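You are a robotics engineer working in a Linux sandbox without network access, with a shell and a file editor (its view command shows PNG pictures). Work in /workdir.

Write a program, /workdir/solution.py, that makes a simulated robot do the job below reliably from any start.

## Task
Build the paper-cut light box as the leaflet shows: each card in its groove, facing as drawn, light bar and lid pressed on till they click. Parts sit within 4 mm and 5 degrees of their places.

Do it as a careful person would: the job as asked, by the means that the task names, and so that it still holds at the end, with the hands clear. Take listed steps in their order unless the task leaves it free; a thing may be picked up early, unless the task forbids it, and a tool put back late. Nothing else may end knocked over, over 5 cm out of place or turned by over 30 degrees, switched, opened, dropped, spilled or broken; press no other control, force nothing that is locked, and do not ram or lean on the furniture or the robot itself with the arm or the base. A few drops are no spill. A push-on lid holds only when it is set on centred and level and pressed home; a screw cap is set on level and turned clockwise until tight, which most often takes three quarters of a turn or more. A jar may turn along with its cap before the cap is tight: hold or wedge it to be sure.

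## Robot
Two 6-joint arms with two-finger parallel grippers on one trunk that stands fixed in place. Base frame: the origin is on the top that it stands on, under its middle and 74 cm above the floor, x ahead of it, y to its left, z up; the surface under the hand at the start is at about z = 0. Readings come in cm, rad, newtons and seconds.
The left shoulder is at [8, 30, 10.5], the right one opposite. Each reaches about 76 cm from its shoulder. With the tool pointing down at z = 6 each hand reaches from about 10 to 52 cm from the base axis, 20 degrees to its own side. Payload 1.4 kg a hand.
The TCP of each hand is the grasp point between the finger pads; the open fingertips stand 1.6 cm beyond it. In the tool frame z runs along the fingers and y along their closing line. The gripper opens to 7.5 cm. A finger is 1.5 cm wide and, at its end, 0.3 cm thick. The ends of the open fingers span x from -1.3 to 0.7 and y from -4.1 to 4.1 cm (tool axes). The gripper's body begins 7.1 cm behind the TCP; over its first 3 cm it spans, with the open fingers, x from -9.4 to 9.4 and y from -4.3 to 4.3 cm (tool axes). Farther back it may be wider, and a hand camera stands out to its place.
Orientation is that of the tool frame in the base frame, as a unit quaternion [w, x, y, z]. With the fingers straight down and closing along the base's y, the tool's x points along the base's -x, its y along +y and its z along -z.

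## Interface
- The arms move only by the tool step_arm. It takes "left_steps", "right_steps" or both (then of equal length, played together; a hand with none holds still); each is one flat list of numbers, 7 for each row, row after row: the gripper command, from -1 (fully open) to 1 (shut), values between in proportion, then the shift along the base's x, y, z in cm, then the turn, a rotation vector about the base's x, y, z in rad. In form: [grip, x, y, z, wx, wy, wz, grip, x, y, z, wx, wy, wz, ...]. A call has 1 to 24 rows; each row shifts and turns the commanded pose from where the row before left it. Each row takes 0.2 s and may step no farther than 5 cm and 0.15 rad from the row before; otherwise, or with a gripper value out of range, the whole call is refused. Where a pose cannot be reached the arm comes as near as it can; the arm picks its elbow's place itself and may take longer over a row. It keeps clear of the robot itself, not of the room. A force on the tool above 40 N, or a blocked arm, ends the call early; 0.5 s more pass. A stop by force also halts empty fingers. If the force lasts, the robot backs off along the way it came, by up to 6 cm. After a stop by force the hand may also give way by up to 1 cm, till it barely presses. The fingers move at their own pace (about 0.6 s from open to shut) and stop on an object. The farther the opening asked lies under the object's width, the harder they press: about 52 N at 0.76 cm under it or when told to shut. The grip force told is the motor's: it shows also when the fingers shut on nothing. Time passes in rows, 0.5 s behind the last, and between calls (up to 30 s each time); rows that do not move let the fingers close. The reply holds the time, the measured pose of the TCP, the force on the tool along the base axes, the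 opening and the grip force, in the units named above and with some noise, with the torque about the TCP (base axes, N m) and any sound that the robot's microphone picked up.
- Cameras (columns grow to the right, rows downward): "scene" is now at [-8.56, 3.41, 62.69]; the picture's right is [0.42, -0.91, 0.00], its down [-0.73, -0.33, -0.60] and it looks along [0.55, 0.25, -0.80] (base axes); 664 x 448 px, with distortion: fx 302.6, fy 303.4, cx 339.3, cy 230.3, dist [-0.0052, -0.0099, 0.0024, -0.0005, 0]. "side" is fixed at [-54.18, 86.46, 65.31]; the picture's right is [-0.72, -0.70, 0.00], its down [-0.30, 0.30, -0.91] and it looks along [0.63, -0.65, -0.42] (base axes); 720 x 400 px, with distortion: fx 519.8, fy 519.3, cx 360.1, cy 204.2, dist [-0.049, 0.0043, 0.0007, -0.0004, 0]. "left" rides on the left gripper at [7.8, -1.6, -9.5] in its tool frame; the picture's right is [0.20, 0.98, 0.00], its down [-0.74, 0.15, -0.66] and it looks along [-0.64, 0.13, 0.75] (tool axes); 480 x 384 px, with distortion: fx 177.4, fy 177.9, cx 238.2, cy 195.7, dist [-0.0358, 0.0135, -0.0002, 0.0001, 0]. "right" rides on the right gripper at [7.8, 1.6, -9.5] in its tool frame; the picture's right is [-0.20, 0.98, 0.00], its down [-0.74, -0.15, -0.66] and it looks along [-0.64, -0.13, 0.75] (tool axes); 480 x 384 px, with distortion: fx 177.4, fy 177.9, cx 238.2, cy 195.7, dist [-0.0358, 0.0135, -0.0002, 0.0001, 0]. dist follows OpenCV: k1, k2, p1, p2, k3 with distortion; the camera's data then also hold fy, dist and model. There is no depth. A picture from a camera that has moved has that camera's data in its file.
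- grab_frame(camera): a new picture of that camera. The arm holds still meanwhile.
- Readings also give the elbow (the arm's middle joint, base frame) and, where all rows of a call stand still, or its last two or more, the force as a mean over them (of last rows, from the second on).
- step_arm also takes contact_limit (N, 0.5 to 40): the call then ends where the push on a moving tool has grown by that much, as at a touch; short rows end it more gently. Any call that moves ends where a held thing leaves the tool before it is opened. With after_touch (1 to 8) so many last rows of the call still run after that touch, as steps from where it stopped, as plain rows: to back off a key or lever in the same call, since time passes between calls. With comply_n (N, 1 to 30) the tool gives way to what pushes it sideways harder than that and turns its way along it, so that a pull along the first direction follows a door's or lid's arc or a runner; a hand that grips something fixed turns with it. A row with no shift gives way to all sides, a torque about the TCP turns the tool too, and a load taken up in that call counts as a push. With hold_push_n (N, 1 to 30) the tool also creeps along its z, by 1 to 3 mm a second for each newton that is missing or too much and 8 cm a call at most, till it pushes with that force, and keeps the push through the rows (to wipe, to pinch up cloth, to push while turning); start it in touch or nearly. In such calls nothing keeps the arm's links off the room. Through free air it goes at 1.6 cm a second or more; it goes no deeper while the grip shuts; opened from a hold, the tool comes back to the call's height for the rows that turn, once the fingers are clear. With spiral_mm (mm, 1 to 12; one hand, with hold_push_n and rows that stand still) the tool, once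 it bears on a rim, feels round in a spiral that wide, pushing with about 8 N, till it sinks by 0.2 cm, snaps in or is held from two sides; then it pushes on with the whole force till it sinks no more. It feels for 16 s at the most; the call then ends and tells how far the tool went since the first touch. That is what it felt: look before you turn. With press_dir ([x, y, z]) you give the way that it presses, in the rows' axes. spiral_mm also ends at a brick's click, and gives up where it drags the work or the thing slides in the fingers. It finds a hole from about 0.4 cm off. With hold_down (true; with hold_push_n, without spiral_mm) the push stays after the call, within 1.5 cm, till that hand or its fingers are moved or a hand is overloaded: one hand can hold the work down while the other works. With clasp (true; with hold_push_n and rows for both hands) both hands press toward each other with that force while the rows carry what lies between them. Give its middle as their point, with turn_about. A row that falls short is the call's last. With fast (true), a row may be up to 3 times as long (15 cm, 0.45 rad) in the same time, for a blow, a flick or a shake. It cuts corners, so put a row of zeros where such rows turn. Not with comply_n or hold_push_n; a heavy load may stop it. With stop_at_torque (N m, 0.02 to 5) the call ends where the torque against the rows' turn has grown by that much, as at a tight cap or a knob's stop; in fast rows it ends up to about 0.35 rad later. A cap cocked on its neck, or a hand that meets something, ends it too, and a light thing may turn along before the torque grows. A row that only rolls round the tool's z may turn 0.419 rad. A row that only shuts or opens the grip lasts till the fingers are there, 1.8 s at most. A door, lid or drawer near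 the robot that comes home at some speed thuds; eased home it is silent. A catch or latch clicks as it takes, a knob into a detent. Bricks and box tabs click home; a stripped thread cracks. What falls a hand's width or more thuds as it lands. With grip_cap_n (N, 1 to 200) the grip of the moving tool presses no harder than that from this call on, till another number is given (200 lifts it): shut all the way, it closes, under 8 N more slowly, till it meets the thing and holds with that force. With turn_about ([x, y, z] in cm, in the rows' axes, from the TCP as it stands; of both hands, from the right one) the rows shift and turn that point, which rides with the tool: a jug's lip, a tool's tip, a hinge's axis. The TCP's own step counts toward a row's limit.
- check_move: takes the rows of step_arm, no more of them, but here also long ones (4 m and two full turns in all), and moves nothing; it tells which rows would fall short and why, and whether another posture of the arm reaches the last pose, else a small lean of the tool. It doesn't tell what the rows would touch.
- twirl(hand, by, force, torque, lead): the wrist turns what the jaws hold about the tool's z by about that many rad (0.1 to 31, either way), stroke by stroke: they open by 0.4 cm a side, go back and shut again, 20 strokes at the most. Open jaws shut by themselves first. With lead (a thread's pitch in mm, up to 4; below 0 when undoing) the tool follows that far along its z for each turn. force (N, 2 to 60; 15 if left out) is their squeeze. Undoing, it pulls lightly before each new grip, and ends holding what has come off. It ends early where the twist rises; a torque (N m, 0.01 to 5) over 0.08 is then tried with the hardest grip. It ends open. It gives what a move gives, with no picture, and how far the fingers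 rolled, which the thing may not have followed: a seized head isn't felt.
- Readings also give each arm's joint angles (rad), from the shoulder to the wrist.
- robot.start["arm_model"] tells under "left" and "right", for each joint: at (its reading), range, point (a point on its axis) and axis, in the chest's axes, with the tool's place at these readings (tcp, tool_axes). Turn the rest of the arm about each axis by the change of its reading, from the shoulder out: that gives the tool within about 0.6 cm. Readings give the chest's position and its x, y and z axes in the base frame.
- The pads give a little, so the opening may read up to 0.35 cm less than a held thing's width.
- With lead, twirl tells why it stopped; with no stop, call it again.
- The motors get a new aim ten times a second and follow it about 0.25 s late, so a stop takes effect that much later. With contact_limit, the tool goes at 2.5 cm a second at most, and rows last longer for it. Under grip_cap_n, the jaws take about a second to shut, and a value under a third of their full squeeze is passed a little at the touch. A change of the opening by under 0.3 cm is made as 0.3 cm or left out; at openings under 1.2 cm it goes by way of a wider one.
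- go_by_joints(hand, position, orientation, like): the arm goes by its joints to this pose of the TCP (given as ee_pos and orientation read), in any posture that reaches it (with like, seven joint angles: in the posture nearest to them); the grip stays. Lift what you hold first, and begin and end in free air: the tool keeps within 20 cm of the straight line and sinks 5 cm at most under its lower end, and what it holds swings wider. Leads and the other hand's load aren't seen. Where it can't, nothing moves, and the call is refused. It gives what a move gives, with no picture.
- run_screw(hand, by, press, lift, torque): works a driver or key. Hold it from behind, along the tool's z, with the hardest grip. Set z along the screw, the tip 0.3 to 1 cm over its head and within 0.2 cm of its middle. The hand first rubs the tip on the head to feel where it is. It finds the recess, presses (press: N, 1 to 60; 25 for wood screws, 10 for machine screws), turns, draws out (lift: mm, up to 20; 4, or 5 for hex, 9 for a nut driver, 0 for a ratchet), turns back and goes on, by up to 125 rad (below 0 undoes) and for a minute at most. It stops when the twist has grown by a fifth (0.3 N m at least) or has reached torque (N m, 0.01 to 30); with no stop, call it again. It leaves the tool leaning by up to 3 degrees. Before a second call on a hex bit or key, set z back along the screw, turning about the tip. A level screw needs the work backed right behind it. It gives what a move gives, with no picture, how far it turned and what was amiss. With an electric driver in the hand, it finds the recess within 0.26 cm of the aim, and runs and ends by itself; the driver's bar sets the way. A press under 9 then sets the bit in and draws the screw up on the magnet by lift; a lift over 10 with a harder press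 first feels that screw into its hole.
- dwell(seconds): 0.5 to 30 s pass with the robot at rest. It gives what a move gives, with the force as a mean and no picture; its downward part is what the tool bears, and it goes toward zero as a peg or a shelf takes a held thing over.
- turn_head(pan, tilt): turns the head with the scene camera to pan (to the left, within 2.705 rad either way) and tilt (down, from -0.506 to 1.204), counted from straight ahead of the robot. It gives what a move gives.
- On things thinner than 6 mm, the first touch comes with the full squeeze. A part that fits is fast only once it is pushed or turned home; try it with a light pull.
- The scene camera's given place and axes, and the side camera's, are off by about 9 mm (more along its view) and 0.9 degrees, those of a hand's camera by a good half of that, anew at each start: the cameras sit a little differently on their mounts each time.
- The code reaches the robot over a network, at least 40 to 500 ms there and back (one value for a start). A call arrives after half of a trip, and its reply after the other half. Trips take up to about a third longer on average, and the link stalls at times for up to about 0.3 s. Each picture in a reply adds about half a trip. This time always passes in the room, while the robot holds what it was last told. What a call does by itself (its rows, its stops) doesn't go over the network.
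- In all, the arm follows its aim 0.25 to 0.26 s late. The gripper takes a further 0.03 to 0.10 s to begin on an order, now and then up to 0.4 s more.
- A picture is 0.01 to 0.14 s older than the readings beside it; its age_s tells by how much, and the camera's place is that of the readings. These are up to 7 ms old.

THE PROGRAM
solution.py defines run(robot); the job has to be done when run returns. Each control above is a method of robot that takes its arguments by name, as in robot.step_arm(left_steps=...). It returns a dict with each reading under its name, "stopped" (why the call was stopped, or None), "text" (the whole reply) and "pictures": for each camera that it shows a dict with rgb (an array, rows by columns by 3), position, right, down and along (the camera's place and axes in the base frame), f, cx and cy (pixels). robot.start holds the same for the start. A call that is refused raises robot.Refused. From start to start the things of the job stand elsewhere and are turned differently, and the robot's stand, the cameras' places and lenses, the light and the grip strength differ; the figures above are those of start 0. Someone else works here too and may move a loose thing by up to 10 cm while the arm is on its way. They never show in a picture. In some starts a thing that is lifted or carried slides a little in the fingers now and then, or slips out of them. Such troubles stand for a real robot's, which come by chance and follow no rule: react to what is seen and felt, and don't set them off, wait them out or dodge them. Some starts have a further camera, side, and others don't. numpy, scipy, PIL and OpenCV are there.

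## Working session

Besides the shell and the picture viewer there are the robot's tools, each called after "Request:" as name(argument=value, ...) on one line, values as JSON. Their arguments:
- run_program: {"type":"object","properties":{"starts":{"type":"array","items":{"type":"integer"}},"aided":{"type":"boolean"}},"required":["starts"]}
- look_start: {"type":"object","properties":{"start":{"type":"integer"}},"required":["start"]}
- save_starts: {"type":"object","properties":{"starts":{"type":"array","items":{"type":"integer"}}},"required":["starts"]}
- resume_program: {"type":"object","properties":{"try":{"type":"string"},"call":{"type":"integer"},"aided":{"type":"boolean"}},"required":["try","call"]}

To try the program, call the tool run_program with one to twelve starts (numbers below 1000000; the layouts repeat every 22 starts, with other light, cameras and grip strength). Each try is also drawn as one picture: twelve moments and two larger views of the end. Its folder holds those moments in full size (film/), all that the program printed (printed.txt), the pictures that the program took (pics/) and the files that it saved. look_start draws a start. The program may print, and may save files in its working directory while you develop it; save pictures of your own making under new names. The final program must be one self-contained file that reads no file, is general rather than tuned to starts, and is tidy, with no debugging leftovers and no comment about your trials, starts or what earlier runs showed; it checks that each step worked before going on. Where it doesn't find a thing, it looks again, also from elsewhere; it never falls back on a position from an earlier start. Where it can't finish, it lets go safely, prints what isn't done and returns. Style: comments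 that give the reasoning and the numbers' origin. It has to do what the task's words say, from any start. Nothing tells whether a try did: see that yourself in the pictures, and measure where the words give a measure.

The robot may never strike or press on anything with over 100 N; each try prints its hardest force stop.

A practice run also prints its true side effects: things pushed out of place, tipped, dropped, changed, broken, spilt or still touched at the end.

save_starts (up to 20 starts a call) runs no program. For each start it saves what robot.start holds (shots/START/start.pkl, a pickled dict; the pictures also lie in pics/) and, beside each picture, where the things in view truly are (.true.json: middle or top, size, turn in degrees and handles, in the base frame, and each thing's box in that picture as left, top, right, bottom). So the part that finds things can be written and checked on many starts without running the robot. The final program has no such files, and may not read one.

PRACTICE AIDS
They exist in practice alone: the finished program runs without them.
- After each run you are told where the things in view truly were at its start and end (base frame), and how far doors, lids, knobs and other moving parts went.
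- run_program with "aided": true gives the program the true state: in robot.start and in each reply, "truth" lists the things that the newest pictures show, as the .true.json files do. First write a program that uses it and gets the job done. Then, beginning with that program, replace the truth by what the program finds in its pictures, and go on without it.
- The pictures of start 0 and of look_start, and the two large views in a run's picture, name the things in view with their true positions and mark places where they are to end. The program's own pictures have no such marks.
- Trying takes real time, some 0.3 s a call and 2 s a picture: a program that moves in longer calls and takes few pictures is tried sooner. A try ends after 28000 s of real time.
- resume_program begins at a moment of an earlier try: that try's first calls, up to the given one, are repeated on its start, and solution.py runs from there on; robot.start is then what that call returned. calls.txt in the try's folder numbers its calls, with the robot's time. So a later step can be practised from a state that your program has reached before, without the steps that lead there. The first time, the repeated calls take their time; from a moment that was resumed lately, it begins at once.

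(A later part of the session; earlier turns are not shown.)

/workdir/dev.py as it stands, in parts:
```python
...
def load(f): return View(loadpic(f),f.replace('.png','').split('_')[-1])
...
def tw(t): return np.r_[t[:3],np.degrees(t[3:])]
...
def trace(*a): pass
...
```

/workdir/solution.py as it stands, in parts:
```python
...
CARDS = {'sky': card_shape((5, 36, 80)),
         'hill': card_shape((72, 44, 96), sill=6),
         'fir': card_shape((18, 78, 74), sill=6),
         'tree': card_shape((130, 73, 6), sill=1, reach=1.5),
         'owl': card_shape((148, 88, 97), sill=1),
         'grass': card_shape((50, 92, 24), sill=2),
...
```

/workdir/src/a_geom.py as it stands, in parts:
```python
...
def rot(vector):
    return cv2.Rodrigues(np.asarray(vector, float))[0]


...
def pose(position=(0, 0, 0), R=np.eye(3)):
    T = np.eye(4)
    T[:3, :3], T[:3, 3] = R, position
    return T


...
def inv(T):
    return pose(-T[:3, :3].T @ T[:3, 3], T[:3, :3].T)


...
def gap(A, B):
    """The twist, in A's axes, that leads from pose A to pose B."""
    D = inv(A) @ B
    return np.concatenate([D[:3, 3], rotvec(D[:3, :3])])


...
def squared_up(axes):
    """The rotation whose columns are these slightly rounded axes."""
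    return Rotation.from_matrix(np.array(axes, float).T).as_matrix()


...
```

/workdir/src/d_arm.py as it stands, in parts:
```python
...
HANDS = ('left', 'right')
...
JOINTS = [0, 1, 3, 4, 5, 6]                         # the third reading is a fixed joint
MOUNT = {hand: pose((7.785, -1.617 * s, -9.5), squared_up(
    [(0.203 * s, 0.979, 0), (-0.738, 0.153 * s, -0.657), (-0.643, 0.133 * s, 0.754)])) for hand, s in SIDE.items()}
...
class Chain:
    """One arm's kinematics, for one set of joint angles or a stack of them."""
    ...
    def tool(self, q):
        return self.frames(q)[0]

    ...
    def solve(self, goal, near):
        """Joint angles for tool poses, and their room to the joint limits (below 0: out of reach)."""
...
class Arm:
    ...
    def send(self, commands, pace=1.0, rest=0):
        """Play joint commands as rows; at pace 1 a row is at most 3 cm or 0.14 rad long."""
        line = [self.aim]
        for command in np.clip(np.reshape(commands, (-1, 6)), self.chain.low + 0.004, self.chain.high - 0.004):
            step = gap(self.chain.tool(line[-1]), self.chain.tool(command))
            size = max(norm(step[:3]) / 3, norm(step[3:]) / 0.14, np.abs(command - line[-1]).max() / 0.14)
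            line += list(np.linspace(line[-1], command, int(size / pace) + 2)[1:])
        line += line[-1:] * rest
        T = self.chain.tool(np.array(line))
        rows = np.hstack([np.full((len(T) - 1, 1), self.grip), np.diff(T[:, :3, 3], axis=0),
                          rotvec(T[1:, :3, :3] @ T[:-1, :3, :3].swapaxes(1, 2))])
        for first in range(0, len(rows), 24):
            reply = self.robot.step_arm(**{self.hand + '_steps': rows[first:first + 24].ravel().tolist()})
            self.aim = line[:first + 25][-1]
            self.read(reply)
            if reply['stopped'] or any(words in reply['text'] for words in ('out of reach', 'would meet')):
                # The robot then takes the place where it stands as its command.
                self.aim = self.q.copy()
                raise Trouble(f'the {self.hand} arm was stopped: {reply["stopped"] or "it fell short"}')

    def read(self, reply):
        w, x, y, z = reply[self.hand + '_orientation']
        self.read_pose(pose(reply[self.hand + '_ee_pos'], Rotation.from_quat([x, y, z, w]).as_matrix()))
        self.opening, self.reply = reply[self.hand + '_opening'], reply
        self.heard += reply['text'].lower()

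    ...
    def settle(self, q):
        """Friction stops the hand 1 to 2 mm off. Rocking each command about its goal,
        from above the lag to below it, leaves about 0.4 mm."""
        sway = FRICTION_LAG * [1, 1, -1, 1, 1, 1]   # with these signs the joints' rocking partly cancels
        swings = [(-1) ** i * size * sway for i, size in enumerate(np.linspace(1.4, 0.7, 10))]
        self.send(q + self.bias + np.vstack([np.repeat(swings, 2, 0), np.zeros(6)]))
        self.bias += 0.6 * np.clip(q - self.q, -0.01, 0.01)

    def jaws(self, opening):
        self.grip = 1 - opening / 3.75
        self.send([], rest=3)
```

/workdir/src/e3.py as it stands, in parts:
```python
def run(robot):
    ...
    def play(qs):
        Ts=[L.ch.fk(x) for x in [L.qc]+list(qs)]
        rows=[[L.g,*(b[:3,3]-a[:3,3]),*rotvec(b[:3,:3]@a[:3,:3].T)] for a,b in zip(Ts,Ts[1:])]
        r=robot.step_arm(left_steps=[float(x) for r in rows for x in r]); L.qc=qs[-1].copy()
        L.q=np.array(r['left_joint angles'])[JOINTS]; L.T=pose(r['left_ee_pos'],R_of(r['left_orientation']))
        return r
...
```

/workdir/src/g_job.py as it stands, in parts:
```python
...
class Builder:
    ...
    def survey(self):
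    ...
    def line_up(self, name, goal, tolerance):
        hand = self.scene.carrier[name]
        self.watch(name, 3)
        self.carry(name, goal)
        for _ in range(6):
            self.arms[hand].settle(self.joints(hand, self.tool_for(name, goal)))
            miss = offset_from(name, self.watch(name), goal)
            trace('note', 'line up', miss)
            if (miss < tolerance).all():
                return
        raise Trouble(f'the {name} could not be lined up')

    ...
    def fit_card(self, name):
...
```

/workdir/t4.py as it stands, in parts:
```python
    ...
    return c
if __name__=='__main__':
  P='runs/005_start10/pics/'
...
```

View /workdir/start0/pics/000_scene.png

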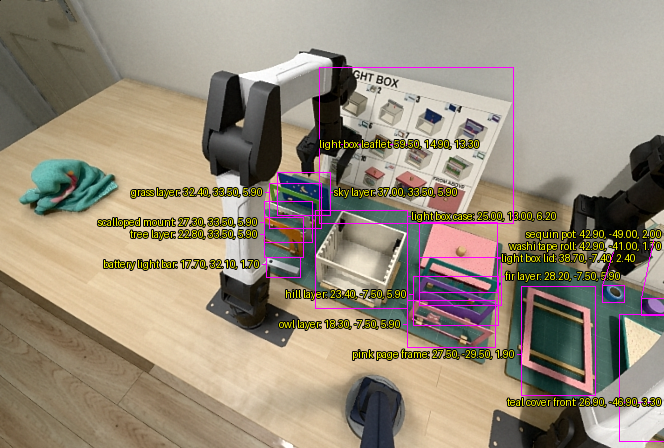

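```bash
cd /workdir && cat > t15.py <<'EOF'
exec(open('dev.py').read())
ims,rec,start=pickle.load(open(sys.argv[1]+'/trace.pkl','rb'))
last=None
for i,(k,kw,r) in enumerate(rec):
    if k!='grab_frame': last=r; lk=kw; continue
    c=kw['camera']
    if c in HANDS:
        p=r['pictures'][c]; T=pose(p['position'], squared_up([p[k] for k in ('right','down','along')]))@inv(MOUNT[c])
        w,x,y,z=last[c+'_orientation']; R=pose(last[c+'_ee_pos'],Rotation.from_quat([x,y,z,w]).as_matrix())
        ch=Chain(start,c); qa=np.array(last[c+'_joint angles'])[JOINTS]
        print(i+1,c,T[:3,3]-R[:3,3],tw(gap(R,T))[3:], (ch.solve(T,qa)[0]-qa)*1e3,(ch.solve(R,qa)[0]-qa)*1e3)
print(list(last.keys()), last['text'])
EOF
python t15.py runs/010_start10
```

```text
8 left [-0.01 -0.09  0.13] [ 0.02 -0.04  0.02] [ 4.73  0.05 -6.37  4.12  1.02  3.39] [ 0.3  -0.54 -0.91  1.49 -0.13 -0.87]
10 left [-0.01 -0.06  0.13] [0.02 0.01 0.05] [ 3.63 -0.06 -6.55  1.26  0.49  4.42] [ 1.21 -1.61  0.11 -2.72 -0.06  2.69]
13 right [0.03 0.04 0.02] [ 0.03  0.11 -0.04] [-0.38  3.79 -4.54  2.81  0.14 -0.61] [-0.6  -0.32  1.6  -1.1  -0.45 -0.29]
15 right [0.02 0.02 0.  ] [-0.03  0.   -0.1 ] [-0.92  3.6  -6.4   2.62  0.16 -2.09] [-0.61  2.05 -3.92  1.3   0.75 -0.04]
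21 left [-0.04 -0.06  0.11] [-0.02  0.05  0.  ] [ 1.13 -0.73 -2.06  2.71 -0.54  0.61] [-0.83  1.54 -0.17 -0.1  -1.13 -1.62]
23 left [-0.02 -0.07  0.09] [-0.03  0.03  0.08] [ 1.07 -3.21 -1.13 -0.1   0.65  1.18] [-1.21 -0.73 -0.54 -1.33  0.53 -0.21]
27 left [-0.05 -0.1   0.12] [-0.01  0.01 -0.01] [ 2.85 -0.98 -3.32  3.82 -0.54  2.34] [-0.18  1.91 -1.98  1.13 -0.4  -1.13]
30 left [-0.03 -0.08  0.11] [-0.01 -0.02 -0.03] [ 4.59  1.79 -5.29  1.5   1.51  5.82] [ 1.01  0.06  0.78 -0.97  0.47  1.49]
34 left [-0.02 -0.07  0.14] [-0.01 -0.1  -0.01] [ 3.54  2.94 -7.82  2.76  1.34  3.78] [ 1.72  1.37 -1.31 -0.18  2.12  1.22]
37 left [-0.04 -0.06  0.13] [ 0.02  0.04 -0.02] [ 2.99  0.49 -4.66  1.45  1.12  4.09] [-0.53 -1.59  2.48 -2.78 -0.59  0.43]
40 left [-0.04 -0.09  0.14] [ 0.   -0.02  0.06] [ 4.04  2.16 -6.95  2.95  0.74  4.48] [ 0.14  0.29  0.05 -0.38 -0.31  1.49]
43 left [-0.02 -0.06  0.12] [-0.04  0.1  -0.01] [ 3.55  0.84 -6.59  3.48  1.33  3.2 ] [-0.48 -1.24  0.22  0.19 -1.93 -0.99]
46 left [-0.05 -0.08  0.08] [-0.05 -0.05 -0.05] [ 3.62  0.87 -4.18  1.54  0.37  3.91] [ 0.07  1.4  -1.6   1.45 -0.37 -1.24]
49 left [-0.03 -0.08  0.14] [-0.02 -0.02 -0.03] [ 2.48  1.51 -6.49  2.74  0.91  3.29] [-0.5   0.05  0.17 -0.78  0.2  -0.45]
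52 left [-0.05 -0.07  0.09] [ 0.02 -0.06 -0.01] [ 4.7   1.98 -6.11  2.11  0.74  4.24] [ 1.93  1.7  -2.24 -0.16  1.01  1.17]
55 left [-0.01 -0.07  0.13] [-0.04 -0.02  0.06] [ 3.34  0.79 -4.45  2.36  1.31  3.82] [ 0.66  0.44  0.82 -0.69  0.53  1.8 ]
59 left [-0.04 -0.08  0.13] [-0.11 -0.02 -0.03] [ 3.41  0.88 -6.33  3.26  0.9   4.16] [-0.27  1.81 -2.25  1.54 -0.68 -0.85]
65 left [-0.02 -0.05  0.14] [-0.08  0.01 -0.05] [ 1.18  3.12 -8.01  4.98  2.08  1.93] [-0.23  1.67 -0.58 -0.15  0.21 -0.31]
67 left [-0.03 -0.09  0.1 ] [-0.   -0.05  0.05] [ 2.69  2.87 -7.31  3.49  0.62  1.83] [ 0.91  1.13 -1.08  0.11  0.28  0.81]
71 left [-0.05 -0.04  0.13] [ 0.03 -0.03 -0.08] [  0.83   4.58 -11.02   9.1    0.4    0.55] [-0.29  3.7  -4.81  4.2   0.62 -1.87]
74 left [-0.04 -0.08  0.11] [0.02 0.02 0.1 ] [ 3.48  2.35 -6.52  3.12 -0.43 -0.03] [-1.04  0.32 -0.48  0.49 -2.24 -2.66]
78 left [-0.02 -0.07  0.13] [-0.05 -0.1   0.01] [ 3.48  3.13 -4.68  2.19  2.36  3.49] [1.19 2.17 0.73 0.5  2.56 0.52]
81 left [-0.01 -0.1   0.09] [ 0.12  0.02 -0.09] [ 4.63  3.57 -6.17  2.49  2.05  4.58] [ 1.08 -0.83  1.29 -1.13  1.63  0.21]
84 left [-0.05 -0.07  0.11] [ 0.01  0.12 -0.1 ] [ 5.    1.64 -5.42  3.34  1.26  4.81] [ 0.22 -0.41  1.18 -0.67 -1.76 -1.32]
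87 left [-0.05 -0.09  0.11] [-0.09  0.03 -0.03] [ 4.57  1.43 -3.63  1.01  1.22  4.46] [-0.22  1.49  0.43 -0.13 -1.31 -1.43]
90 left [-0.04 -0.06  0.1 ] [ 0.03  0.   -0.01] [ 4.15  0.45 -4.25  2.29  0.5   4.43] [ 1.45 -0.03  0.13 -1.07  0.02  1.55]
94 left [-0.01 -0.07  0.13] [-0.04  0.01 -0.01] [ 2.96  0.35 -6.87  3.21  1.    3.84] [ 0.02 -1.03 -0.81  0.2  -0.25  0.42]
['stopped', 'text', 'clock', 'left_ee_pos', 'left_orientation', 'left_wrist_force', 'left_torque', 'left_opening', 'left_gripper_force', 'left_joint angles', 'left_elbow', 'right_ee_pos', 'right_orientation', 'right_wrist_force', 'right_torque', 'right_opening', 'right_gripper_force', 'right_joint angles', 'right_elbow', "left joints allow a turn about the tool's z of", 'chest position', 'chest axes', 'head pan, tilt', 'truth', 'pictures'] clock: 208.8
left_ee_pos: [26.32, 12.6, 16.83]
left_orientation: [0.162, 0.722, 0.656, -0.15]
left_wrist_force: [-4.5, 2.3, -4.9]
left_torque: [-0.11, -0.06, 0.01]
left_opening: 0.99
left_gripper_force: 0.0
left_joint angles: [0.618, -0.162, 0.0, 1.803, 1.236, 1.21, -1.0]
left_elbow: [4.1, 31.31, 36.6]
right_ee_pos: [37.83, -29.82, 23.19]
right_orientation: [0.259, -0.014, 0.966, 0.012]
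right_wrist_force: [0.7, 0.2, -0.2]
right_torque: [0.03, 0.06, 0.14]
right_opening: 7.5
right_gripper_force: 0.1
right_joint angles: [-0.009, -0.066, 0.0, 1.497, 1.189, 1.538, -0.028]
right_elbow: [6.21, -29.99, 36.81]
left joints allow a turn about the tool's z of: [1.047, -3.316]
chest position: [-0.01, 0.01, 10.5]
chest axes: [[1.0, 0.0, 0.0], [0.0, 1.0, 0.0], [0.0, 0.0, 1.0]]
head pan, tilt: [0.202, 1.0]
```

```bash
cd /workdir && python - <<'EOF'
import re
p='src/d_arm.py'; s=open(p).read()
s=s.replace("""        self.send(q + self.bias + np.vstack([np.repeat(swings, 2, 0), np.zeros(6)]))
        self.bias += 0.6 * np.clip(q - self.q, -0.01, 0.01)
""","""        self.send(q + self.bias + np.vstack([np.repeat(swings, 2, 0), np.zeros(6)]))

    def learn_sag(self):
        \"\"\"What is left between command and angles after settling is the arm's sag.\"\"\"
        self.bias += 0.7 * np.clip(self.aim - self.bias - self.q, -0.012, 0.012)
""")
open(p,'w').write(s)
p='src/g_job.py'; s=open(p).read()
s=s.replace("""            trace('note', 'line up', miss)
""","""            self.arms[hand].learn_sag()
            trace('note', 'line up', miss, self.arms[hand].bias.round(4).tolist())
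""")
open(p,'w').write(s)
EOF
cat > x2.py <<'EOF'
@traced
def run(robot):
    B=Builder(robot); B.survey()
    for n in CARDS: B.fit_card(n)
EOF
cat > mk.sh <<'EOF'
#!/bin/sh
cat src/[a-y]_*.py tr.py $1 > solution.py
EOF
chmod +x mk.sh; ./mk.sh x2.py
```

```text
(no output)
```

Request:
run_program(starts=[0,2,5,11])

```text
start 0: the program ran to its end; ended at 167 s after 89 calls; force stops 0; side effects: lb hills is still touched; picture: runs/011_start0/film.png
truly, at the start (base frame, cm): scalloped mount middle [27.3, 33.5, 5.9], turned -90.0 degrees; grass layer middle [32.4, 33.5, 5.9], turned -90.0 degrees; owl layer middle [18.3, -7.5, 5.9], turned -90.0 degrees; tree layer middle [22.8, 33.5, 5.9], turned -90.0 degrees; fir layer middle [28.2, -7.5, 5.9], turned -90.0 degrees; hill layer middle [23.4, -7.5, 5.9], turned -90.0 degrees; sky layer middle [37.0, 33.5, 5.9], turned -90.0 degrees; battery light bar middle [17.7, 32.1, 1.7], turned -86.0 degrees; light box lid middle [38.7, -7.4, 2.4], turned -89.0 degrees; washi tape roll middle [42.9, -41.0, 1.7], turned -90.0 degrees; pink page frame middle [27.5, -29.5, 1.9], turned -90.0 degrees; light box case middle [25.0, 13.0, 6.2], turned -90.0 degrees; sequin pot middle [42.9, -49.0, 2.0], turned -90.0 degrees; teal cover front middle [26.9, -46.9, 3.3], turned to 12.0 degrees (shut 90.0, open 0.0); light box leaflet middle [59.5, 14.9, 13.3], turned -90.0 degrees; teal cover spine middle [26.9, -54.8, 1.9], turned to -0.0 degrees (shut 90.0, open 0.0)
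truly, at the end (base frame, cm): scalloped mount middle [27.3, 33.5, 5.9], turned -90.0 degrees; grass layer middle [32.4, 33.5, 5.9], turned -90.0 degrees; owl layer middle [18.3, -7.5, 5.9], turned -90.0 degrees; tree layer middle [22.8, 33.5, 5.9], turned -90.0 degrees; fir layer middle [28.2, -7.5, 5.9], turned -90.0 degrees; hill layer middle [25.5, 12.8, 18.3], turned -89.0 degrees; sky layer middle [27.2, 12.9, 6.3], turned -90.0 degrees; battery light bar middle [17.7, 32.1, 1.7], turned -86.0 degrees; light box lid middle [38.7, -7.4, 2.4], turned -89.0 degrees; light box case middle [25.0, 13.0, 6.2], turned -90.0 degrees; light box leaflet middle [59.5, 14.9, 13.3], turned -90.0 degrees
truly, parts that move: teal cover front turns from 90 (shut) to 0 (open) degrees: 12 at the start, 12 to 12 on the way, 12 at the end; teal cover spine turns from 90 (shut) to 0 (open) degrees: -0 at the start, -0 to -0 on the way, -0 at the end
~~~^^^
  File "solution.py", line 1175, in fit_card
    self.line_up(name, hover, (0.1, 0.15, 0.25))
    ~~~~~~~~~~~~^^^^^^^^^^^^^^^^^^^^^^^^^^^^^^^^
  File "solution.py", line 1153, in line_up
    raise Trouble(f'the {name} could not be lined up')
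<run_path>.Trouble: the hill could not be lined up

start 2: the program ran to its end; ended at 520 s after 313 calls; force stops 0; side effects: none; picture: runs/011_start2/film.png
truly, at the start (base frame, cm): scalloped mount middle [27.3, 28.5, 5.9], turned -90.0 degrees; grass layer middle [32.4, 28.5, 5.9], turned -90.0 degrees; owl layer middle [18.3, -12.5, 5.9], turned -90.0 degrees; tree layer middle [22.8, 28.5, 5.9], turned -90.0 degrees; fir layer middle [28.2, -12.5, 5.9], turned -90.0 degrees; hill layer middle [23.4, -12.5, 5.9], turned -90.0 degrees; sky layer middle [37.0, 28.5, 5.9], turned -90.0 degrees; battery light bar middle [16.6, 26.8, 1.7], turned 93.0 degrees; light box lid middle [39.2, -10.4, 2.4], turned -89.0 degrees; pink page frame middle [27.5, -34.5, 1.9], turned -90.0 degrees; washi tape roll middle [42.9, -46.0, 1.7], turned -90.0 degrees; light box case middle [25.0, 8.0, 6.2], turned -90.0 degrees; sequin pot middle [42.9, -54.0, 2.0], turned -90.0 degrees; teal cover front middle [26.9, -51.9, 3.3], turned to 12.0 degrees (shut 90.0, open 0.0); light box leaflet middle [59.1, 6.7, 13.3], turned -89.0 degrees; teal cover spine middle [26.9, -59.8, 1.9], turned to -0.0 degrees (shut 90.0, open 0.0)
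truly, at the end (base frame, cm): scalloped mount middle [19.3, 8.1, 6.3], turned -89.0 degrees; grass layer middle [20.6, 7.9, 6.3], turned -89.0 degrees; owl layer middle [21.9, 7.9, 6.3], turned -89.0 degrees; tree layer middle [23.2, 8.1, 6.3], turned -89.0 degrees; fir layer middle [24.5, 8.1, 6.3], turned -89.0 degrees; hill layer middle [25.8, 7.9, 6.3], turned -89.0 degrees; sky layer middle [27.1, 8.0, 6.3], turned -89.0 degrees; battery light bar middle [16.6, 26.8, 1.7], turned 93.0 degrees; light box lid middle [39.2, -10.4, 2.4], turned -89.0 degrees; light box case middle [25.0, 8.0, 6.2], turned -89.0 degrees; pink page frame middle [27.5, -34.5, 1.9], turned -90.0 degrees; washi tape roll middle [42.9, -46.0, 1.7], turned -90.0 degrees; teal cover front middle [26.9, -51.9, 3.3], turned to 12.0 degrees (shut 90.0, open 0.0); sequin pot middle [42.9, -54.0, 2.0], turned -90.0 degrees; teal cover spine middle [26.9, -59.8, 1.9], turned to -0.0 degrees (shut 90.0, open 0.0); light box leaflet middle [59.1, 6.7, 13.3], turned -89.0 degrees
truly, parts that move: teal cover front turns from 90 (shut) to 0 (open) degrees: 12 at the start, 12 to 12 on the way, 12 at the end; teal cover spine turns from 90 (shut) to 0 (open) degrees: -0 at the start, -0 to -0 on the way, -0 at the end

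start 5: the program ran to its end; ended at 497 s after 293 calls; force stops 0; side effects: none; picture: runs/011_start5/film.png
truly, at the start (base frame, cm): scalloped mount middle [27.3, 33.5, 5.9], turned -90.0 degrees; grass layer middle [32.4, 33.5, 5.9], turned -90.0 degrees; owl layer middle [18.3, -7.5, 5.9], turned -90.0 degrees; tree layer middle [22.8, 33.5, 5.9], turned -90.0 degrees; fir layer middle [28.2, -7.5, 5.9], turned -90.0 degrees; hill layer middle [23.4, -7.5, 5.9], turned -90.0 degrees; sky layer middle [37.0, 33.5, 5.9], turned -90.0 degrees; battery light bar middle [45.0, 34.1, 1.7], turned 76.0 degrees; light box lid middle [37.5, -5.6, 2.4], turned -90.0 degrees; washi tape roll middle [42.9, -41.0, 1.7], turned -90.0 degrees; pink page frame middle [27.5, -29.5, 1.9], turned -90.0 degrees; light box case middle [25.0, 13.0, 6.2], turned -90.0 degrees; sequin pot middle [42.9, -49.0, 2.0], turned -90.0 degrees; teal cover front middle [26.9, -46.9, 3.3], turned to 12.0 degrees (shut 90.0, open 0.0); light box leaflet middle [59.2, 14.2, 13.3], turned -89.0 degrees; teal cover spine middle [26.9, -54.8, 1.9], turned to -0.0 degrees (shut 90.0, open 0.0)
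truly, at the end (base frame, cm): scalloped mount middle [19.3, 13.0, 6.3], turned -90.0 degrees; grass layer middle [20.6, 12.9, 6.3], turned -90.0 degrees; owl layer middle [21.8, 12.9, 6.3], turned -90.0 degrees; tree layer middle [23.1, 12.9, 6.3], turned -90.0 degrees; fir layer middle [24.5, 12.9, 6.3], turned -90.0 degrees; hill layer middle [25.7, 13.0, 6.3], turned -90.0 degrees; sky layer middle [27.1, 13.0, 6.3], turned -90.0 degrees; battery light bar middle [45.0, 34.1, 1.7], turned 76.0 degrees; light box lid middle [37.5, -5.6, 2.4], turned -90.0 degrees; light box case middle [25.0, 13.0, 6.2], turned -90.0 degrees; pink page frame middle [27.5, -29.5, 1.9], turned -90.0 degrees; washi tape roll middle [42.9, -41.0, 1.7], turned -90.0 degrees; teal cover front middle [26.9, -46.9, 3.3], turned to 12.0 degrees (shut 90.0, open 0.0); sequin pot middle [42.9, -49.0, 2.0], turned -90.0 degrees; teal cover spine middle [26.9, -54.8, 1.9], turned to -0.0 degrees (shut 90.0, open 0.0); book box project board middle [31.5, -58.0, 0.9], turned -90.0 degrees
truly, parts that move: teal cover front turns from 90 (shut) to 0 (open) degrees: 12 at the start, 12 to 12 on the way, 12 at the end; teal cover spine turns from 90 (shut) to 0 (open) degrees: -0 at the start, -0 to -0 on the way, -0 at the end

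start 11: the program ran to its end; ended at 469 s after 297 calls; force stops 0; side effects: none; picture: runs/011_start11/film.png
truly, at the start (base frame, cm): scalloped mount middle [27.3, 33.5, 5.9], turned -90.0 degrees; grass layer middle [32.4, 33.5, 5.9], turned -90.0 degrees; owl layer middle [18.3, -7.5, 5.9], turned -90.0 degrees; tree layer middle [22.8, 33.5, 5.9], turned -90.0 degrees; fir layer middle [28.2, -7.5, 5.9], turned -90.0 degrees; hill layer middle [23.4, -7.5, 5.9], turned -90.0 degrees; sky layer middle [37.0, 33.5, 5.9], turned -90.0 degrees; battery light bar middle [26.0, 23.7, 1.7], turned 4.0 degrees; light box lid middle [38.4, -6.2, 2.4], turned -89.0 degrees; washi tape roll middle [42.9, -41.0, 1.7], turned -90.0 degrees; pink page frame middle [27.5, -29.5, 1.9], turned -90.0 degrees; sequin pot middle [42.9, -49.0, 2.0], turned -90.0 degrees; light box case middle [25.0, 13.0, 6.2], turned -90.0 degrees; light box leaflet middle [59.5, 15.1, 13.3], turned -90.0 degrees; teal cover front middle [26.9, -46.9, 3.3], turned to 12.0 degrees (shut 90.0, open 0.0); teal cover spine middle [26.9, -54.8, 1.9], turned to -0.0 degrees (shut 90.0, open 0.0)
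truly, at the end (base frame, cm): scalloped mount middle [19.3, 13.1, 6.3], turned -90.0 degrees; grass layer middle [20.5, 13.1, 6.3], turned -90.0 degrees; owl layer middle [21.8, 13.2, 6.3], turned -90.0 degrees; tree layer middle [23.1, 13.1, 6.3], turned -90.0 degrees; fir layer middle [24.5, 13.1, 6.3], turned -90.0 degrees; hill layer middle [25.7, 13.1, 6.3], turned -90.0 degrees; sky layer middle [27.0, 13.1, 6.3], turned -90.0 degrees; battery light bar middle [26.0, 23.7, 1.7], turned 4.0 degrees; light box lid middle [38.4, -6.2, 2.4], turned -89.0 degrees; light box case middle [25.0, 13.1, 6.2], turned -90.0 degrees; pink page frame middle [27.5, -29.5, 1.9], turned -90.0 degrees; washi tape roll middle [42.9, -41.0, 1.7], turned -90.0 degrees; teal cover front middle [26.9, -46.9, 3.3], turned to 12.0 degrees (shut 90.0, open 0.0); sequin pot middle [42.9, -49.0, 2.0], turned -90.0 degrees; teal cover spine middle [26.9, -54.8, 1.9], turned to -0.0 degrees (shut 90.0, open 0.0); book box project board middle [31.5, -58.0, 0.9], turned -90.0 degrees
truly, parts that move: teal cover front turns from 90 (shut) to 0 (open) degrees: 12 at the start, 12 to 12 on the way, 12 at the end; teal cover spine turns from 90 (shut) to 0 (open) degrees: -0 at the start, -0 to -0 on the way, -0 at the end
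```

```bash
cd /workdir && grep -v "  fit\|cand" runs/011_start0/trace.txt | cut -c1-150 | tail -42 | head -30; for s in 2 5 11; do echo "--- $s"; grep "grip\|line up\|MOVED\|!!\|cpu" runs/011_start$s/trace.txt | cut -c1-150; done
```

```text
[31 83s] held sky ends [ 0.07 -7.32  2.84] [0.09 6.61 1.43] rot [-5.77 -3.8   0.12] sd [0.03 0.05 0.08 0.47 0.24 0.28] case [25.29 13.55  0.9   0.    
[35 89s] held sky ends [-0.2  -7.11  1.93] [-0.06  6.82  0.52] rot [-5.79 -3.46 -0.42] sd [0.02 0.04 0.07 0.39 0.2  0.21] case [25.29 13.55  0.9   0. 
[35 89s] line up [0.1  0.07 0.13] [-0.0022, -0.0084, 0.0068, -0.0077, -0.0013, 0.0021]
[38 92s] held sky ends [-0.04 -7.03  0.43] [-0.01  6.9  -1.02] rot [-5.96 -1.77 -0.04] sd [0.02 0.04 0.06 0.37 0.18 0.19] case [25.29 13.55  0.9   0. 
[41 95s] held sky ends [ 0.07 -7.11 -1.38] [ 0.07  6.88 -1.88] rot [-2.07 -0.69 -0.01] sd [0.02 0.04 0.06 0.36 0.17 0.18] case [25.29 13.54  0.9   0. 
[44 98s] held sky ends [ 0.06 -7.   -4.09] [-0.02  7.   -4.04] rot [ 0.19 -0.21  0.32] sd [0.02 0.05 0.06 0.38 0.17 0.18] case [25.31 13.53  0.9   0. 
[47 101s] held sky ends [ 0.07 -7.11 -8.15] [ 0.06  6.89 -8.18] rot [-0.15 -0.21  0.02] sd [0.02 0.06 0.06 0.39 0.17 0.18] case [25.31 13.53  0.9   0.
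[51 105s] SEATED sky [ 0.02  0.    0.17 -0.18  0.01  0.03]
[52 105s] == grip hill right yaw 90 tilt 26 y 0.0 lean 0 worth 8.5 room [0.57 0.21 0.25 0.27 0.14 0.19] offs [ 0.36 -0.13  0.18 -2.46  0.13  1.13]
[58 118s] grasp miss [-0.21 -0.14 -0.31  0.56 -0.32 -0.23]
[60 120s] grasp miss [ 0.12  0.17  0.11 -0.21  0.35  0.03]
[62 122s] grasp miss [ 0.03  0.08  0.09 -0.34 -0.13  0.25]
[64 126s] opening 0.11
[67 128s] held hill ends [ -2.6  -27.49  -7.88] [ -2.55 -13.49  -7.88] rot [ 0.02  0.04 -0.19] sd [0.05 0.05 0.07 0.4  0.24 0.2 ] case [25.32 13.54  0
[70 132s] held hill ends [-0.03 -6.27  1.03] [-0.2   7.65  2.52] rot [ 6.14 -4.06  0.46] sd [0.02 0.04 0.06 0.32 0.21 0.16] case [25.33 13.54  0.9   0
[74 140s] held hill ends [-0.1  -6.55  0.67] [-0.24  7.38  2.13] rot [ 6.01 -3.96  0.35] sd [0.02 0.03 0.05 0.28 0.17 0.13] case [25.33 13.54  0.9   0
[74 140s] line up [0.14 0.21 0.07] [-0.0005, -0.0081, 0.0084, -0.007, -0.0005, -0.0011]
[77 145s] held hill ends [-0.15 -7.    0.07] [-0.24  6.95  1.26] rot [ 4.87 -3.74  0.25] sd [0.02 0.03 0.05 0.26 0.16 0.13] case [25.32 13.54  0.9   0
[77 145s] line up [0.15 0.25 0.8 ] [-0.0044, -0.0123, 0.0017, -0.0087, -0.0031, -0.0016]
[80 150s] held hill ends [ 0.06 -6.55  0.66] [-0.06  7.37  2.19] rot [ 6.27 -3.91  0.27] sd [0.02 0.03 0.05 0.26 0.14 0.12] case [25.33 13.54  0.9   0
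[80 150s] line up [0.06 0.2  0.13] [-0.0026, -0.0151, 0.0066, -0.0077, -0.0002, -0.0015]
[83 156s] held hill ends [ 0.04 -6.93  0.4 ] [-0.02  7.01  1.73] rot [ 5.46 -3.89  0.04] sd [0.02 0.03 0.04 0.26 0.14 0.12] case [25.32 13.54  0.9   0
[83 156s] line up [0.08 0.18 0.33] [-0.0026, -0.02, 0.0088, -0.0121, -0.0023, -0.0016]
[86 161s] held hill ends [-0.02 -6.64  0.82] [-0.08  7.28  2.38] rot [ 6.39 -4.06 -0.01] sd [0.02 0.03 0.04 0.26 0.14 0.12] case [25.32 13.54  0.9   0
[86 161s] line up [0.03 0.11 0.32] [-0.0032, -0.0185, 0.0133, -0.012, -0.0026, -0.0051]
[89 167s] held hill ends [ 0.14 -6.49  1.05] [-0.01  7.41  2.72] rot [ 6.86 -4.43  0.36] sd [0.02 0.03 0.04 0.26 0.13 0.12] case [25.33 13.55  0.9   0
[89 167s] line up [0.14 0.26 0.66] [-0.003, -0.0161, 0.0209, -0.0113, -0.0021, -0.0034]
[89 167s] Traceback (most recent call last):
  File "solution.py", line 1227, in run
    try: job(Spy(robot))
--- 2
[17 64s] == grip sky left yaw -90 tilt 18 y 0.0 lean 0 worth 8.7 room [0.24 0.14 0.17 0.17 0.16 0.22] offs [ 0.22  0.17 -0.12  0.29  1.26 -1.08]
[39 99s] line up [0.28 0.03 0.26] [-0.0075, -0.0067, 0.0036, -0.0048, -0.0043, -0.003]
[42 106s] line up [0.13 0.05 0.11] [-0.0078, -0.0099, 0.0106, -0.0111, -0.0043, -0.0013]
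[45 112s] line up [0.04 0.04 0.21] [-0.0075, -0.0078, 0.0026, -0.006, -0.0039, -0.0005]
[62 132s] == grip hill left yaw -90 tilt 18 y 0.0 lean 0 worth 8.7 room [0.36 0.16 0.19 0.19 0.18 0.24] offs [ 0.21  0.61 -0.14  1.15  1.24 -1.32]
[85 170s] line up [0.2  0.03 0.05] [-0.0036, -0.0082, 0.0032, -0.0045, -0.0031, -0.0012]
[88 176s] line up [0.14 0.   0.03] [-0.0012, -0.0097, 0.0035, -0.0028, -0.0014, -0.0001]
[91 183s] line up [0.15 0.03 0.04] [-0.0, -0.0124, 0.0059, -0.0031, -0.0019, 0.0001]
[94 189s] line up [0.05 0.06 0.1 ] [0.0001, -0.0143, 0.0105, -0.0063, -0.0018, 0.0014]
[111 210s] == grip fir left yaw -90 tilt 18 y 0.0 lean 0 worth 8.7 room [0.27 0.16 0.19 0.19 0.18 0.25] offs [ 0.14  0.73 -0.19  1.41  1.35 -1.53]
[134 247s] line up [0.13 0.1  0.05] [-0.0008, -0.0106, 0.0092, -0.0074, -0.0002, 0.0022]
[137 253s] line up [0.08 0.04 0.02] [-0.0004, -0.0092, 0.0071, -0.0052, -0.0001, 0.0028]
[154 274s] == grip tree left yaw -90 tilt 18 y 0.0 lean 0 worth 8.7 room [0.17 0.17 0.19 0.2  0.19 0.25] offs [ 0.13  0.79 -0.12  1.36  1.34 -1.54]
[174 310s] line up [0.06 0.11 0.06] [-0.0037, -0.0116, 0.0071, -0.0035, 0.0004, 0.0018]
[191 330s] == grip owl left yaw -90 tilt 18 y 0.0 lean 0 worth 8.7 room [0.43 0.17 0.2  0.2  0.19 0.26] offs [ 0.12  0.61 -0.08  1.46  1.19 -1.56]
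[214 368s] line up [0.15 0.01 0.07] [-0.0011, -0.012, 0.008, -0.0022, 0.0013, 0.0031]
[217 374s] line up [0.08 0.04 0.2 ] [-0.0032, -0.0153, 0.0082, -0.0018, 0.0006, 0.0016]
[234 395s] == grip grass left yaw -90 tilt 18 y 0.0 lean 0 worth 8.7 room [0.26 0.17 0.2  0.21 0.2  0.26] offs [ 0.09  0.61 -0.15  1.58  1.19 -1.63]
[252 428s] line up [0.27 0.13 0.27] [0.0041, -0.0122, 0.0102, -0.0023, 0.0021, 0.0043]
[255 434s] line up [0.01 0.08 0.2 ] [0.0057, -0.0126, 0.007, -0.0016, -0.0002, 0.0041]
[272 455s] == grip mount left yaw -90 tilt 18 y 0.0 lean 0 worth 8.7 room [0.24 0.17 0.2  0.21 0.2  0.27] offs [ 0.11  0.59 -0.17  1.6   1.18 -1.6 ]
[294 492s] line up [0.1  0.17 0.14] [0.003, -0.0148, 0.0126, -0.0034, 0.0007, 0.0042]
[297 499s] line up [0.06 0.03 0.03] [0.0021, -0.0134, 0.011, -0.0017, 0.0024, 0.0075]
[309 514s]   fit scene mount 0.78 91 [-1.38  0.38 -0.15  2.33  9.13  1.46] MOVED
[313 519s] cpu 78.244352906
--- 5
[17 64s] == grip sky left yaw -90 tilt 24 y 0.0 lean 0 worth 8.6 room [0.17 0.14 0.17 0.17 0.18 0.25] offs [-0.48  0.25  0.07  1.65  1.09 -0.39]
[37 97s] line up [0.07 0.23 0.07] [0.0038, -0.0036, 0.0048, -0.0066, -0.0029, 0.0019]
[40 103s] line up [0.17 0.   0.28] [0.0004, -0.0059, 0.0018, -0.0067, -0.0054, -0.0003]
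[43 110s] line up [0.09 0.01 0.06] [-0.0005, -0.0064, 0.0035, -0.0066, -0.0059, 0.0003]
[60 129s] == grip hill left yaw -90 tilt 24 y 0.0 lean 0 worth 8.6 room [0.63 0.15 0.17 0.17 0.18 0.26] offs [-0.33  0.57 -0.1   1.81  1.01  0.03]
[78 160s] line up [0.07 0.07 0.03] [0.0033, -0.0072, 0.0048, -0.0075, -0.0046, 0.0005]
[95 180s] == grip fir left yaw -90 tilt 24 y 0.0 lean 0 worth 8.6 room [0.58 0.15 0.17 0.17 0.19 0.26] offs [-0.39  0.74 -0.11  1.97  1.03 -0.23]
[115 214s] line up [0.05 0.18 0.02] [0.0051, -0.0058, 0.0039, -0.0093, -0.0034, 0.0045]
[118 220s] line up [0.06 0.05 0.16] [0.008, -0.0049, 0.0073, -0.0112, -0.0046, 0.0063]
[135 240s] == grip tree left yaw -90 tilt 18 y -3.0 lean 0 worth 8.1 room [0.14 0.13 0.16 0.16 0.17 0.24] offs [-0.41  0.8  -0.08  1.98  0.99 -0.37]
[153 271s] line up [0.01 0.09 0.08] [0.0117, -0.0078, 0.0097, -0.0116, -0.0007, 0.0072]
[170 290s] == grip owl right yaw 90 tilt 21 y -1.0 lean 0 worth 8.6 room [0.6  0.22 0.26 0.28 0.17 0.22] offs [ 0.14  0.56  0.18  2.71 -0.16 -2.48]
[192 330s] line up [0.04 0.18 0.33] [-0.0006, -0.0025, -0.0038, -0.0012, -0.0017, -0.0019]
[195 336s] line up [0.03 0.05 0.01] [0.0009, 0.0003, -0.0093, 0.0037, -0.0001, 0.0008]
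[212 357s] == grip grass left yaw -90 tilt 24 y 0.0 lean 0 worth 8.6 room [0.17 0.15 0.17 0.17 0.19 0.26] offs [-0.35  0.86 -0.05  2.05  0.96 -0.49]
[234 397s] line up [0.18 0.02 0.15] [0.0116, -0.0038, 0.0034, -0.0084, -0.001, 0.0082]
[237 403s] line up [0.09 0.06 0.07] [0.0104, -0.004, 0.0016, -0.0054, -0.0003, 0.0071]
[258 439s] == grip mount left yaw -90 tilt 21 y -1.0 lean 0 worth 8.6 room [0.17 0.14 0.17 0.17 0.18 0.26] offs [-0.36  0.78  0.01  2.    0.86 -0.5 ]
[277 477s] line up [0.08 0.06 0.11] [0.011, -0.0041, 0.0053, -0.0095, -0.0016, 0.0064]
[293 496s] cpu 80.29562222199999
--- 11
[17 64s] == grip sky left yaw -90 tilt 24 y 0.0 lean 0 worth 8.6 room [0.17 0.15 0.17 0.17 0.18 0.26] offs [-0.15 -0.27  0.29  1.51 -0.99  0.89]
[37 97s] line up [0.05 0.11 0.13] [-0.002, -0.0059, 0.0048, -0.0052, -0.0039, -0.0021]
[54 116s] == grip hill left yaw -90 tilt 21 y -1.0 lean 0 worth 8.6 room [0.53 0.14 0.17 0.17 0.17 0.25] offs [ 0.02 -0.44  0.03  1.67 -0.88  1.48]
[77 152s] line up [0.12 0.03 0.02] [-0.0025, -0.0046, 0.0056, -0.0075, -0.0048, -0.002]
[80 158s] line up [0.02 0.01 0.1 ] [-0.002, -0.0049, 0.0024, -0.0052, -0.0038, -0.0019]
[97 177s] == grip fir left yaw -90 tilt 21 y -1.0 lean 0 worth 8.6 room [0.47 0.14 0.17 0.17 0.18 0.25] offs [-0.12 -0.29 -0.19  1.87 -1.12  1.23]
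[120 214s] line up [0.05 0.03 0.04] [-0.0027, -0.0033, 0.0006, -0.0037, -0.0025, -0.0008]
[137 233s] == grip tree left yaw -90 tilt 18 y -3.0 lean 0 worth 8.2 room [0.14 0.14 0.16 0.17 0.17 0.24] offs [-0.13 -0.17 -0.28  1.88 -1.14  1.17]
[155 266s] line up [0.05 0.02 0.06] [0.0002, -0.004, 0.0015, -0.0051, -0.0024, 0.0007]
[172 284s] == grip owl left yaw -90 tilt 21 y -1.0 lean 0 worth 8.6 room [0.58 0.15 0.17 0.17 0.18 0.26] offs [-0.16 -0.33 -0.28  2.   -1.19  1.06]
[195 320s] line up [0.17 0.16 0.1 ] [0.0036, -0.0066, 0.0029, -0.0063, -0.0035, 0.0012]
[198 326s] line up [0.17 0.01 0.11] [0.0069, -0.0085, 0.0011, -0.0045, -0.0023, 0.004]
[201 332s] line up [0.04 0.05 0.11] [0.0102, -0.0077, 0.0024, -0.0044, -0.0007, 0.0057]
[218 351s] == grip grass left yaw -90 tilt 21 y -1.0 lean 0 worth 8.6 room [0.2  0.15 0.17 0.18 0.18 0.26] offs [-0.2  -0.36 -0.4   2.13 -1.23  0.97]
[240 386s] line up [0.16 0.08 0.07] [0.0096, -0.0037, -0.001, -0.0042, -0.0008, 0.0063]
[243 392s] line up [0.14 0.02 0.07] [0.0066, -0.0011, -0.004, -0.0028, 0.0001, 0.003]
[246 398s] line up [0.06 0.04 0.01] [0.0055, -0.0013, -0.0033, -0.0023, -0.0013, 0.0001]
[263 417s] == grip mount left yaw -90 tilt 21 y -1.0 lean 0 worth 8.6 room [0.17 0.15 0.17 0.18 0.18 0.26] offs [-0.18 -0.5  -0.35  2.09 -1.26  0.98]
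[281 449s] line up [0.08 0.06 0.13] [0.0041, -0.0054, -0.0026, -0.0032, -0.0004, -0.0012]
[297 468s] cpu 73.51531690200001
```

```bash
cd /workdir && cat > t16.py <<'EOF'
exec(open('dev.py').read())
def replay(d):
    ims,rec,start=pickle.load(open(d+'/trace.pkl','rb'))
    ch={h:Chain(start,h) for h in HANDS}; cmd={h:ch[h].tool(ch[h].at) for h in HANDS}; aim={h:ch[h].at for h in HANDS}; hist={h:[] for h in HANDS}; out=[]
    for i,(k,kw,r) in enumerate(rec):
        if k=='step_arm':
            h='left' if 'left_steps' in kw else 'right'; rows=np.reshape(kw[h+'_steps'],(-1,7)); line=[aim[h]]
            for row in rows:
                cmd[h]=pose(cmd[h][:3,3]+row[1:4],rot(row[4:])@cmd[h][:3,:3]); aim[h]=ch[h].solve(cmd[h],aim[h])[0]; line.append(aim[h])
            hist[h]=np.array(line)
        elif k=='grab_frame' and kw['camera'] in HANDS:
            c=kw['camera']; p=r['pictures'][c]; T=pose(p['position'], squared_up([p[k] for k in ('right','down','along')]))@inv(MOUNT[c])
            out.append((i+1,c,hist[c],ch[c].solve(T,aim[c])[0],ch[c]))
    return out
if __name__=='__main__':
  for d in sys.argv[1:]:
    print(d); prev={}
    for i,c,line,q,ch in replay(d):
        if len(line)==22 and np.allclose(line[1],line[2],atol=1e-4): print(i,c,np.round((line[-1]-q)*1e3).astype(int),'before',np.round((line[-1]-prev[c])*1e3).astype(int))
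        prev[c]=q
EOF
python t16.py runs/011_start0 runs/011_start2 runs/011_start11
```

```text
runs/011_start0
34 left [ -2 -12  10 -11  -2   3] before [ -6 -25  59 -35  -7  -9]
73 right [  0 -11  21 -10  -1  -1] before [ -6 -38  80 -40  -3  -2]
76 right [ -4 -13  -1  -9  -4  -2] before [ -4 -19  29 -16  -1  -3]
79 right [ -1 -16   9  -7   1  -1] before [ -7 -19  -6 -12  -9  -2]
82 right [ -2 -21  10 -14  -3  -2] before [ -1 -22  21 -11   4  -1]
85 right [ -2 -17  15 -12  -2  -6] before [ -1 -24  10 -17  -5  -2]
88 right [ -2 -14  24 -11  -2  -2] before [ -2 -16  19 -12  -2 -10]
runs/011_start2
38 left [-7 -9  5 -7 -5 -4] before [-14 -20  55 -53 -32 -14]
41 left [ -5 -11  13 -13  -4   0] before [-17 -15   8 -12 -12  -6]
44 left [-5 -6 -1 -4 -3  0] before [ -9 -15  21 -20  -5   0]
84 left [-1 -8  3 -4 -2 -1] before [  4  -8  44 -49  13   0]
87 left [  0 -10   4  -2  -1   0] before [  2 -10   6  -4  -2  -1]
90 left [  0 -13   7  -3  -2   0] before [  3 -11   4  -1   0   2]
93 left [  0 -14  12  -8  -2   2] before [  1 -17  11  -5  -4   0]
133 left [-1 -9  8 -8  0  2] before [ -2 -13  50 -46  -2   3]
136 left [ 0 -8  6 -4  0  3] before [ 0 -4  5 -9  1  5]
173 left [ -3 -12   7  -3   1   1] before [ -3 -33  59 -35  -1   3]
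213 left [  0 -12   8  -2   2   4] before [ -1  -8  47 -39  -1   0]
216 left [ -3 -16   8  -2   0   1] before [  2 -10   8   0   2   9]
251 left [  5 -10  11  -2   2   5] before [  6 -15  53 -50   1  12]
254 left [  4 -12   6  -1  -1   4] before [13 -7 15 -5  4  9]
293 left [  1 -15  15  -4   1   4] before [ -6 -30  51 -15  -4  -4]
296 left [  1 -12  10  -1   3   9] before [ -5 -21  23  -8  -2   3]
runs/011_start11
36 left [-2 -8  7 -7 -5 -3] before [ -4  -5  41 -24  -5   2]
76 left [-2 -4  6 -8 -5 -2] before [ -9  -4  49 -42  -4 -11]
79 left [-1 -5  1 -4 -3 -2] before [ -4  -3   5 -10  -5   0]
119 left [-2 -3  0 -3 -2  0] before [  0 -12  55 -43   1   2]
154 left [ 1 -4  2 -6 -2  1] before [ -9 -35  46 -37 -15  -5]
194 left [ 3 -7  4 -7 -4  1] before [ -3 -13  46 -40  -4  10]
197 left [ 6 -9  0 -4 -2  5] before [  8 -10   3  -8  -5   4]
200 left [ 8 -7  3 -4  0  6] before [ 10 -10  -2   0   0   8]
239 left [ 6 -2 -2 -4 -1  6] before [  4 -14  52 -47  -2   6]
242 left [ 4  0 -5 -2  0  2] before [ 4 -1 -4 -6 -1  7]
245 left [ 3 -1 -3 -2 -2 -1] before [ 3  2 -9 -1  1 -1]
280 left [ 2 -7 -2 -4  0 -2] before [  5   6  34 -29  -2   0]
```

```bash
cd /workdir && cat > t17.py <<'EOF'
exec(open('t16.py').read().split("if __name__")[0])
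for d in sys.argv[1:]:
    print(d); prev={}
    for i,c,line,q,ch in replay(d):
        T=ch.tool(q); dith=len(line)==22 and np.allclose(line[1],line[2],atol=1e-4)
        if c in prev and T[2,3]>13.5 and abs(T[1,3]-11)<8 and i<200: print('%3d'%i,c[0],'D' if dith else ' ',' '.join('%4d'%x for x in (line[-1]-q)*1e3),' moved',' '.join('%4d'%x for x in np.clip((q-prev[c])*1e3,-99,99)), ch.tool(line[-1])[:3,3]-T[:3,3])
        prev[c]=q
EOF
python t17.py runs/011_start0 runs/011_start11
```

```text
runs/011_start0
 10 l      7   10  -18   16  -15  -16  moved   99   99  -99   99  -99  -99 [-0.09 -0.42  0.3 ]
 15 r     -4   23  -23   27  -19  -18  moved  -22   99  -99   99  -99  -99 [-0.08 -0.02 -0.44]
 30 l      8  -32   30   -8   18   16  moved   99  -99  -42  -61  -99   99 [-0.55  0.43 -0.03]
 34 l D   -2  -11    9  -10   -1    2  moved   -4  -12   49  -24   -4  -11 [-0.01  0.04  0.09]
 37 l    -13    7   30  -17  -22  -19  moved  -23   14   46  -32  -23  -10 [ 0.11 -0.01 -0.89]
 40 l      9    7  -12  -26   24   18  moved   46   55   -6   -8   57   30 [ 0.73 -0.45  0.13]
 43 l      3   15   23  -24   11   10  moved   21   13   84  -74   31   21 [ 0.18 -0.05 -1.03]
 50 l     -8   14  -12   13  -19   -8  moved   -2    6  -99   99    0   -4 [ 0.01 -0.08 -0.03]
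 69 r      0   14  -11   23   14   12  moved   99   99  -99   99   99   99 [ 0.04 -0.31 -0.5 ]
 73 r D    0  -10   20   -9    0   -1  moved   -5  -27   59  -30   -2    0 [-0.04 -0.12 -0.06]
 76 r D   -4  -13   -1   -9   -3   -1  moved    0   -5   30   -7    2    0 [0.15 0.   0.69]
 79 r D   -1  -15    8   -7    0   -1  moved   -5   -3  -14   -5  -10    0 [ 0.01 -0.14  0.47]
 82 r D   -1  -20    9  -13   -2   -1  moved    1    0   11    2    7    0 [ 0.01 -0.05  0.73]
 85 r D   -2  -17   15  -11   -2   -6  moved    1   -7   -5   -4   -2    4 [ 0.04 -0.12  0.38]
 88 r D   -2  -14   23  -10   -1   -2  moved    0   -1   -4   -1    0   -7 [-0.02 -0.19 -0.01]
runs/011_start11
 10 l      4   16  -18   16  -26  -19  moved   99   99  -99   95  -99  -99 [-0.1  -0.51  0.2 ]
 15 r     -3   24  -28   25  -21  -15  moved  -24   99  -99   99  -99  -99 [-0.07  0.12 -0.34]
 32 l     10  -21   19  -19   18   19  moved   99  -99   -1  -56    9   99 [-0.14  0.08  0.01]
 36 l D   -1   -8    6   -7   -4   -2  moved   -1    3   33  -16    0    5 [-0.02 -0.02  0.05]
 39 l    -12   16   16   -8  -22  -17  moved  -34    9   61  -34  -34  -30 [ 0.19 -0.12 -0.75]
 42 l      9   11  -17  -25   21   16  moved   57   54   -9   -8   64   48 [ 0.84 -0.45  0.28]
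 45 l      8   12   24  -30   19   18  moved   22   15   81  -68   25   17 [ 0.25 -0.11 -0.95]
 48 l      6  -25   30  -35   17   17  moved    2  -32   99  -99    2    3 [ 0.05  0.03 -0.14]
 52 l     -3   16  -18   19   11    3  moved   -1   14  -99   99    0    5 [0.16 0.24 0.01]
 72 l    -15  -19   26   14  -26  -23  moved  -99  -99   99   99  -99  -99 [-0.67  0.5  -0.34]
 76 l D   -1   -3    5   -8   -4   -1  moved   -6    0   43  -34    0   -9 [ 0.05 -0.07 -0.02]
 79 l D   -1   -4    1   -4   -3   -1  moved   -2    2    4   -5   -1    1 [ 0.01 -0.03  0.12]
 82 l    -10   11   21  -25  -24  -19  moved  -35   18   48  -24  -29  -27 [ 0.35 -0.36 -0.72]
 85 l      1   15    0  -22   11    7  moved   62   48    3  -13   63   48 [ 0.59 -0.31 -0.34]
 88 l      9   17   14  -21   20   15  moved   14   17   85  -71   12    8 [ 0.27 -0.16 -0.79]
 91 l      5  -22   19  -25   11   10  moved    6  -31   99  -99   11    7 [ 0.07 -0.03  0.09]
 95 l     -2   15  -17   19    9    0  moved   -3   13  -99   99   -1   -2 [0.13 0.21 0.03]
115 l    -10  -28   30   12   19  -14  moved  -99  -99   99   99  -99  -99 [-0.37  1.09 -0.37]
119 l D   -2   -2    0   -2   -1    0  moved    2   -9   54  -40    2    2 [ 0.05 -0.01  0.09]
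122 l    -13   10   23  -27  -26  -16  moved  -34   22   47  -23  -26  -28 [ 0.36 -0.34 -0.71]
125 l      5   14   17  -24   17   12  moved   52   49    5  -11   55   45 [ 0.36 -0.17 -0.74]
128 l      6   10   23  -28   19   13  moved   22   25   75  -66   21   16 [ 0.25 -0.07 -0.83]
135 l     -3   16  -19   18    9   -7  moved   -6   12  -99   99   -2   -2 [0.23 0.18 0.08]
150 l      5   12  -25  -24  -22   13  moved   99   99  -99  -41   23   99 [ 0.25 -1.13  0.58]
154 l D    0   -4    1   -5   -2    1  moved   -9  -30   43  -31  -13   -5 [-0.01 -0.08  0.08]
157 l     -9   16   14  -22  -21  -13  moved  -37    7   62  -34  -36  -30 [ 0.33 -0.44 -0.66]
160 l     10   18  -23   -2   20   18  moved   45   59   -2    0   47   34 [ 0.37 -0.42  0.21]
163 l      8   18   10  -18   17   16  moved   16   21   92  -78   17   14 [ 0.23 -0.24 -0.69]
166 l      8  -23   19  -26   15    3  moved    1  -33   99  -99    3    0 [ 0.1  -0.07  0.12]
170 l      0   14  -19   15   12   -7  moved   -5   19  -99   99    0   -1 [0.27 0.06 0.15]
190 l      0  -22   26   11   26   -4  moved  -99  -99   99   99  -99  -99 [-0.28  0.91 -0.43]
194 l D    3   -7    3   -6   -3    1  moved   -6   -6   42  -33    0    8 [-0.1  -0.11  0.1 ]
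197 l D    5   -8    0   -3   -1    4  moved    2    0    3   -4   -3    0 [-0.16 -0.08  0.2 ]
```

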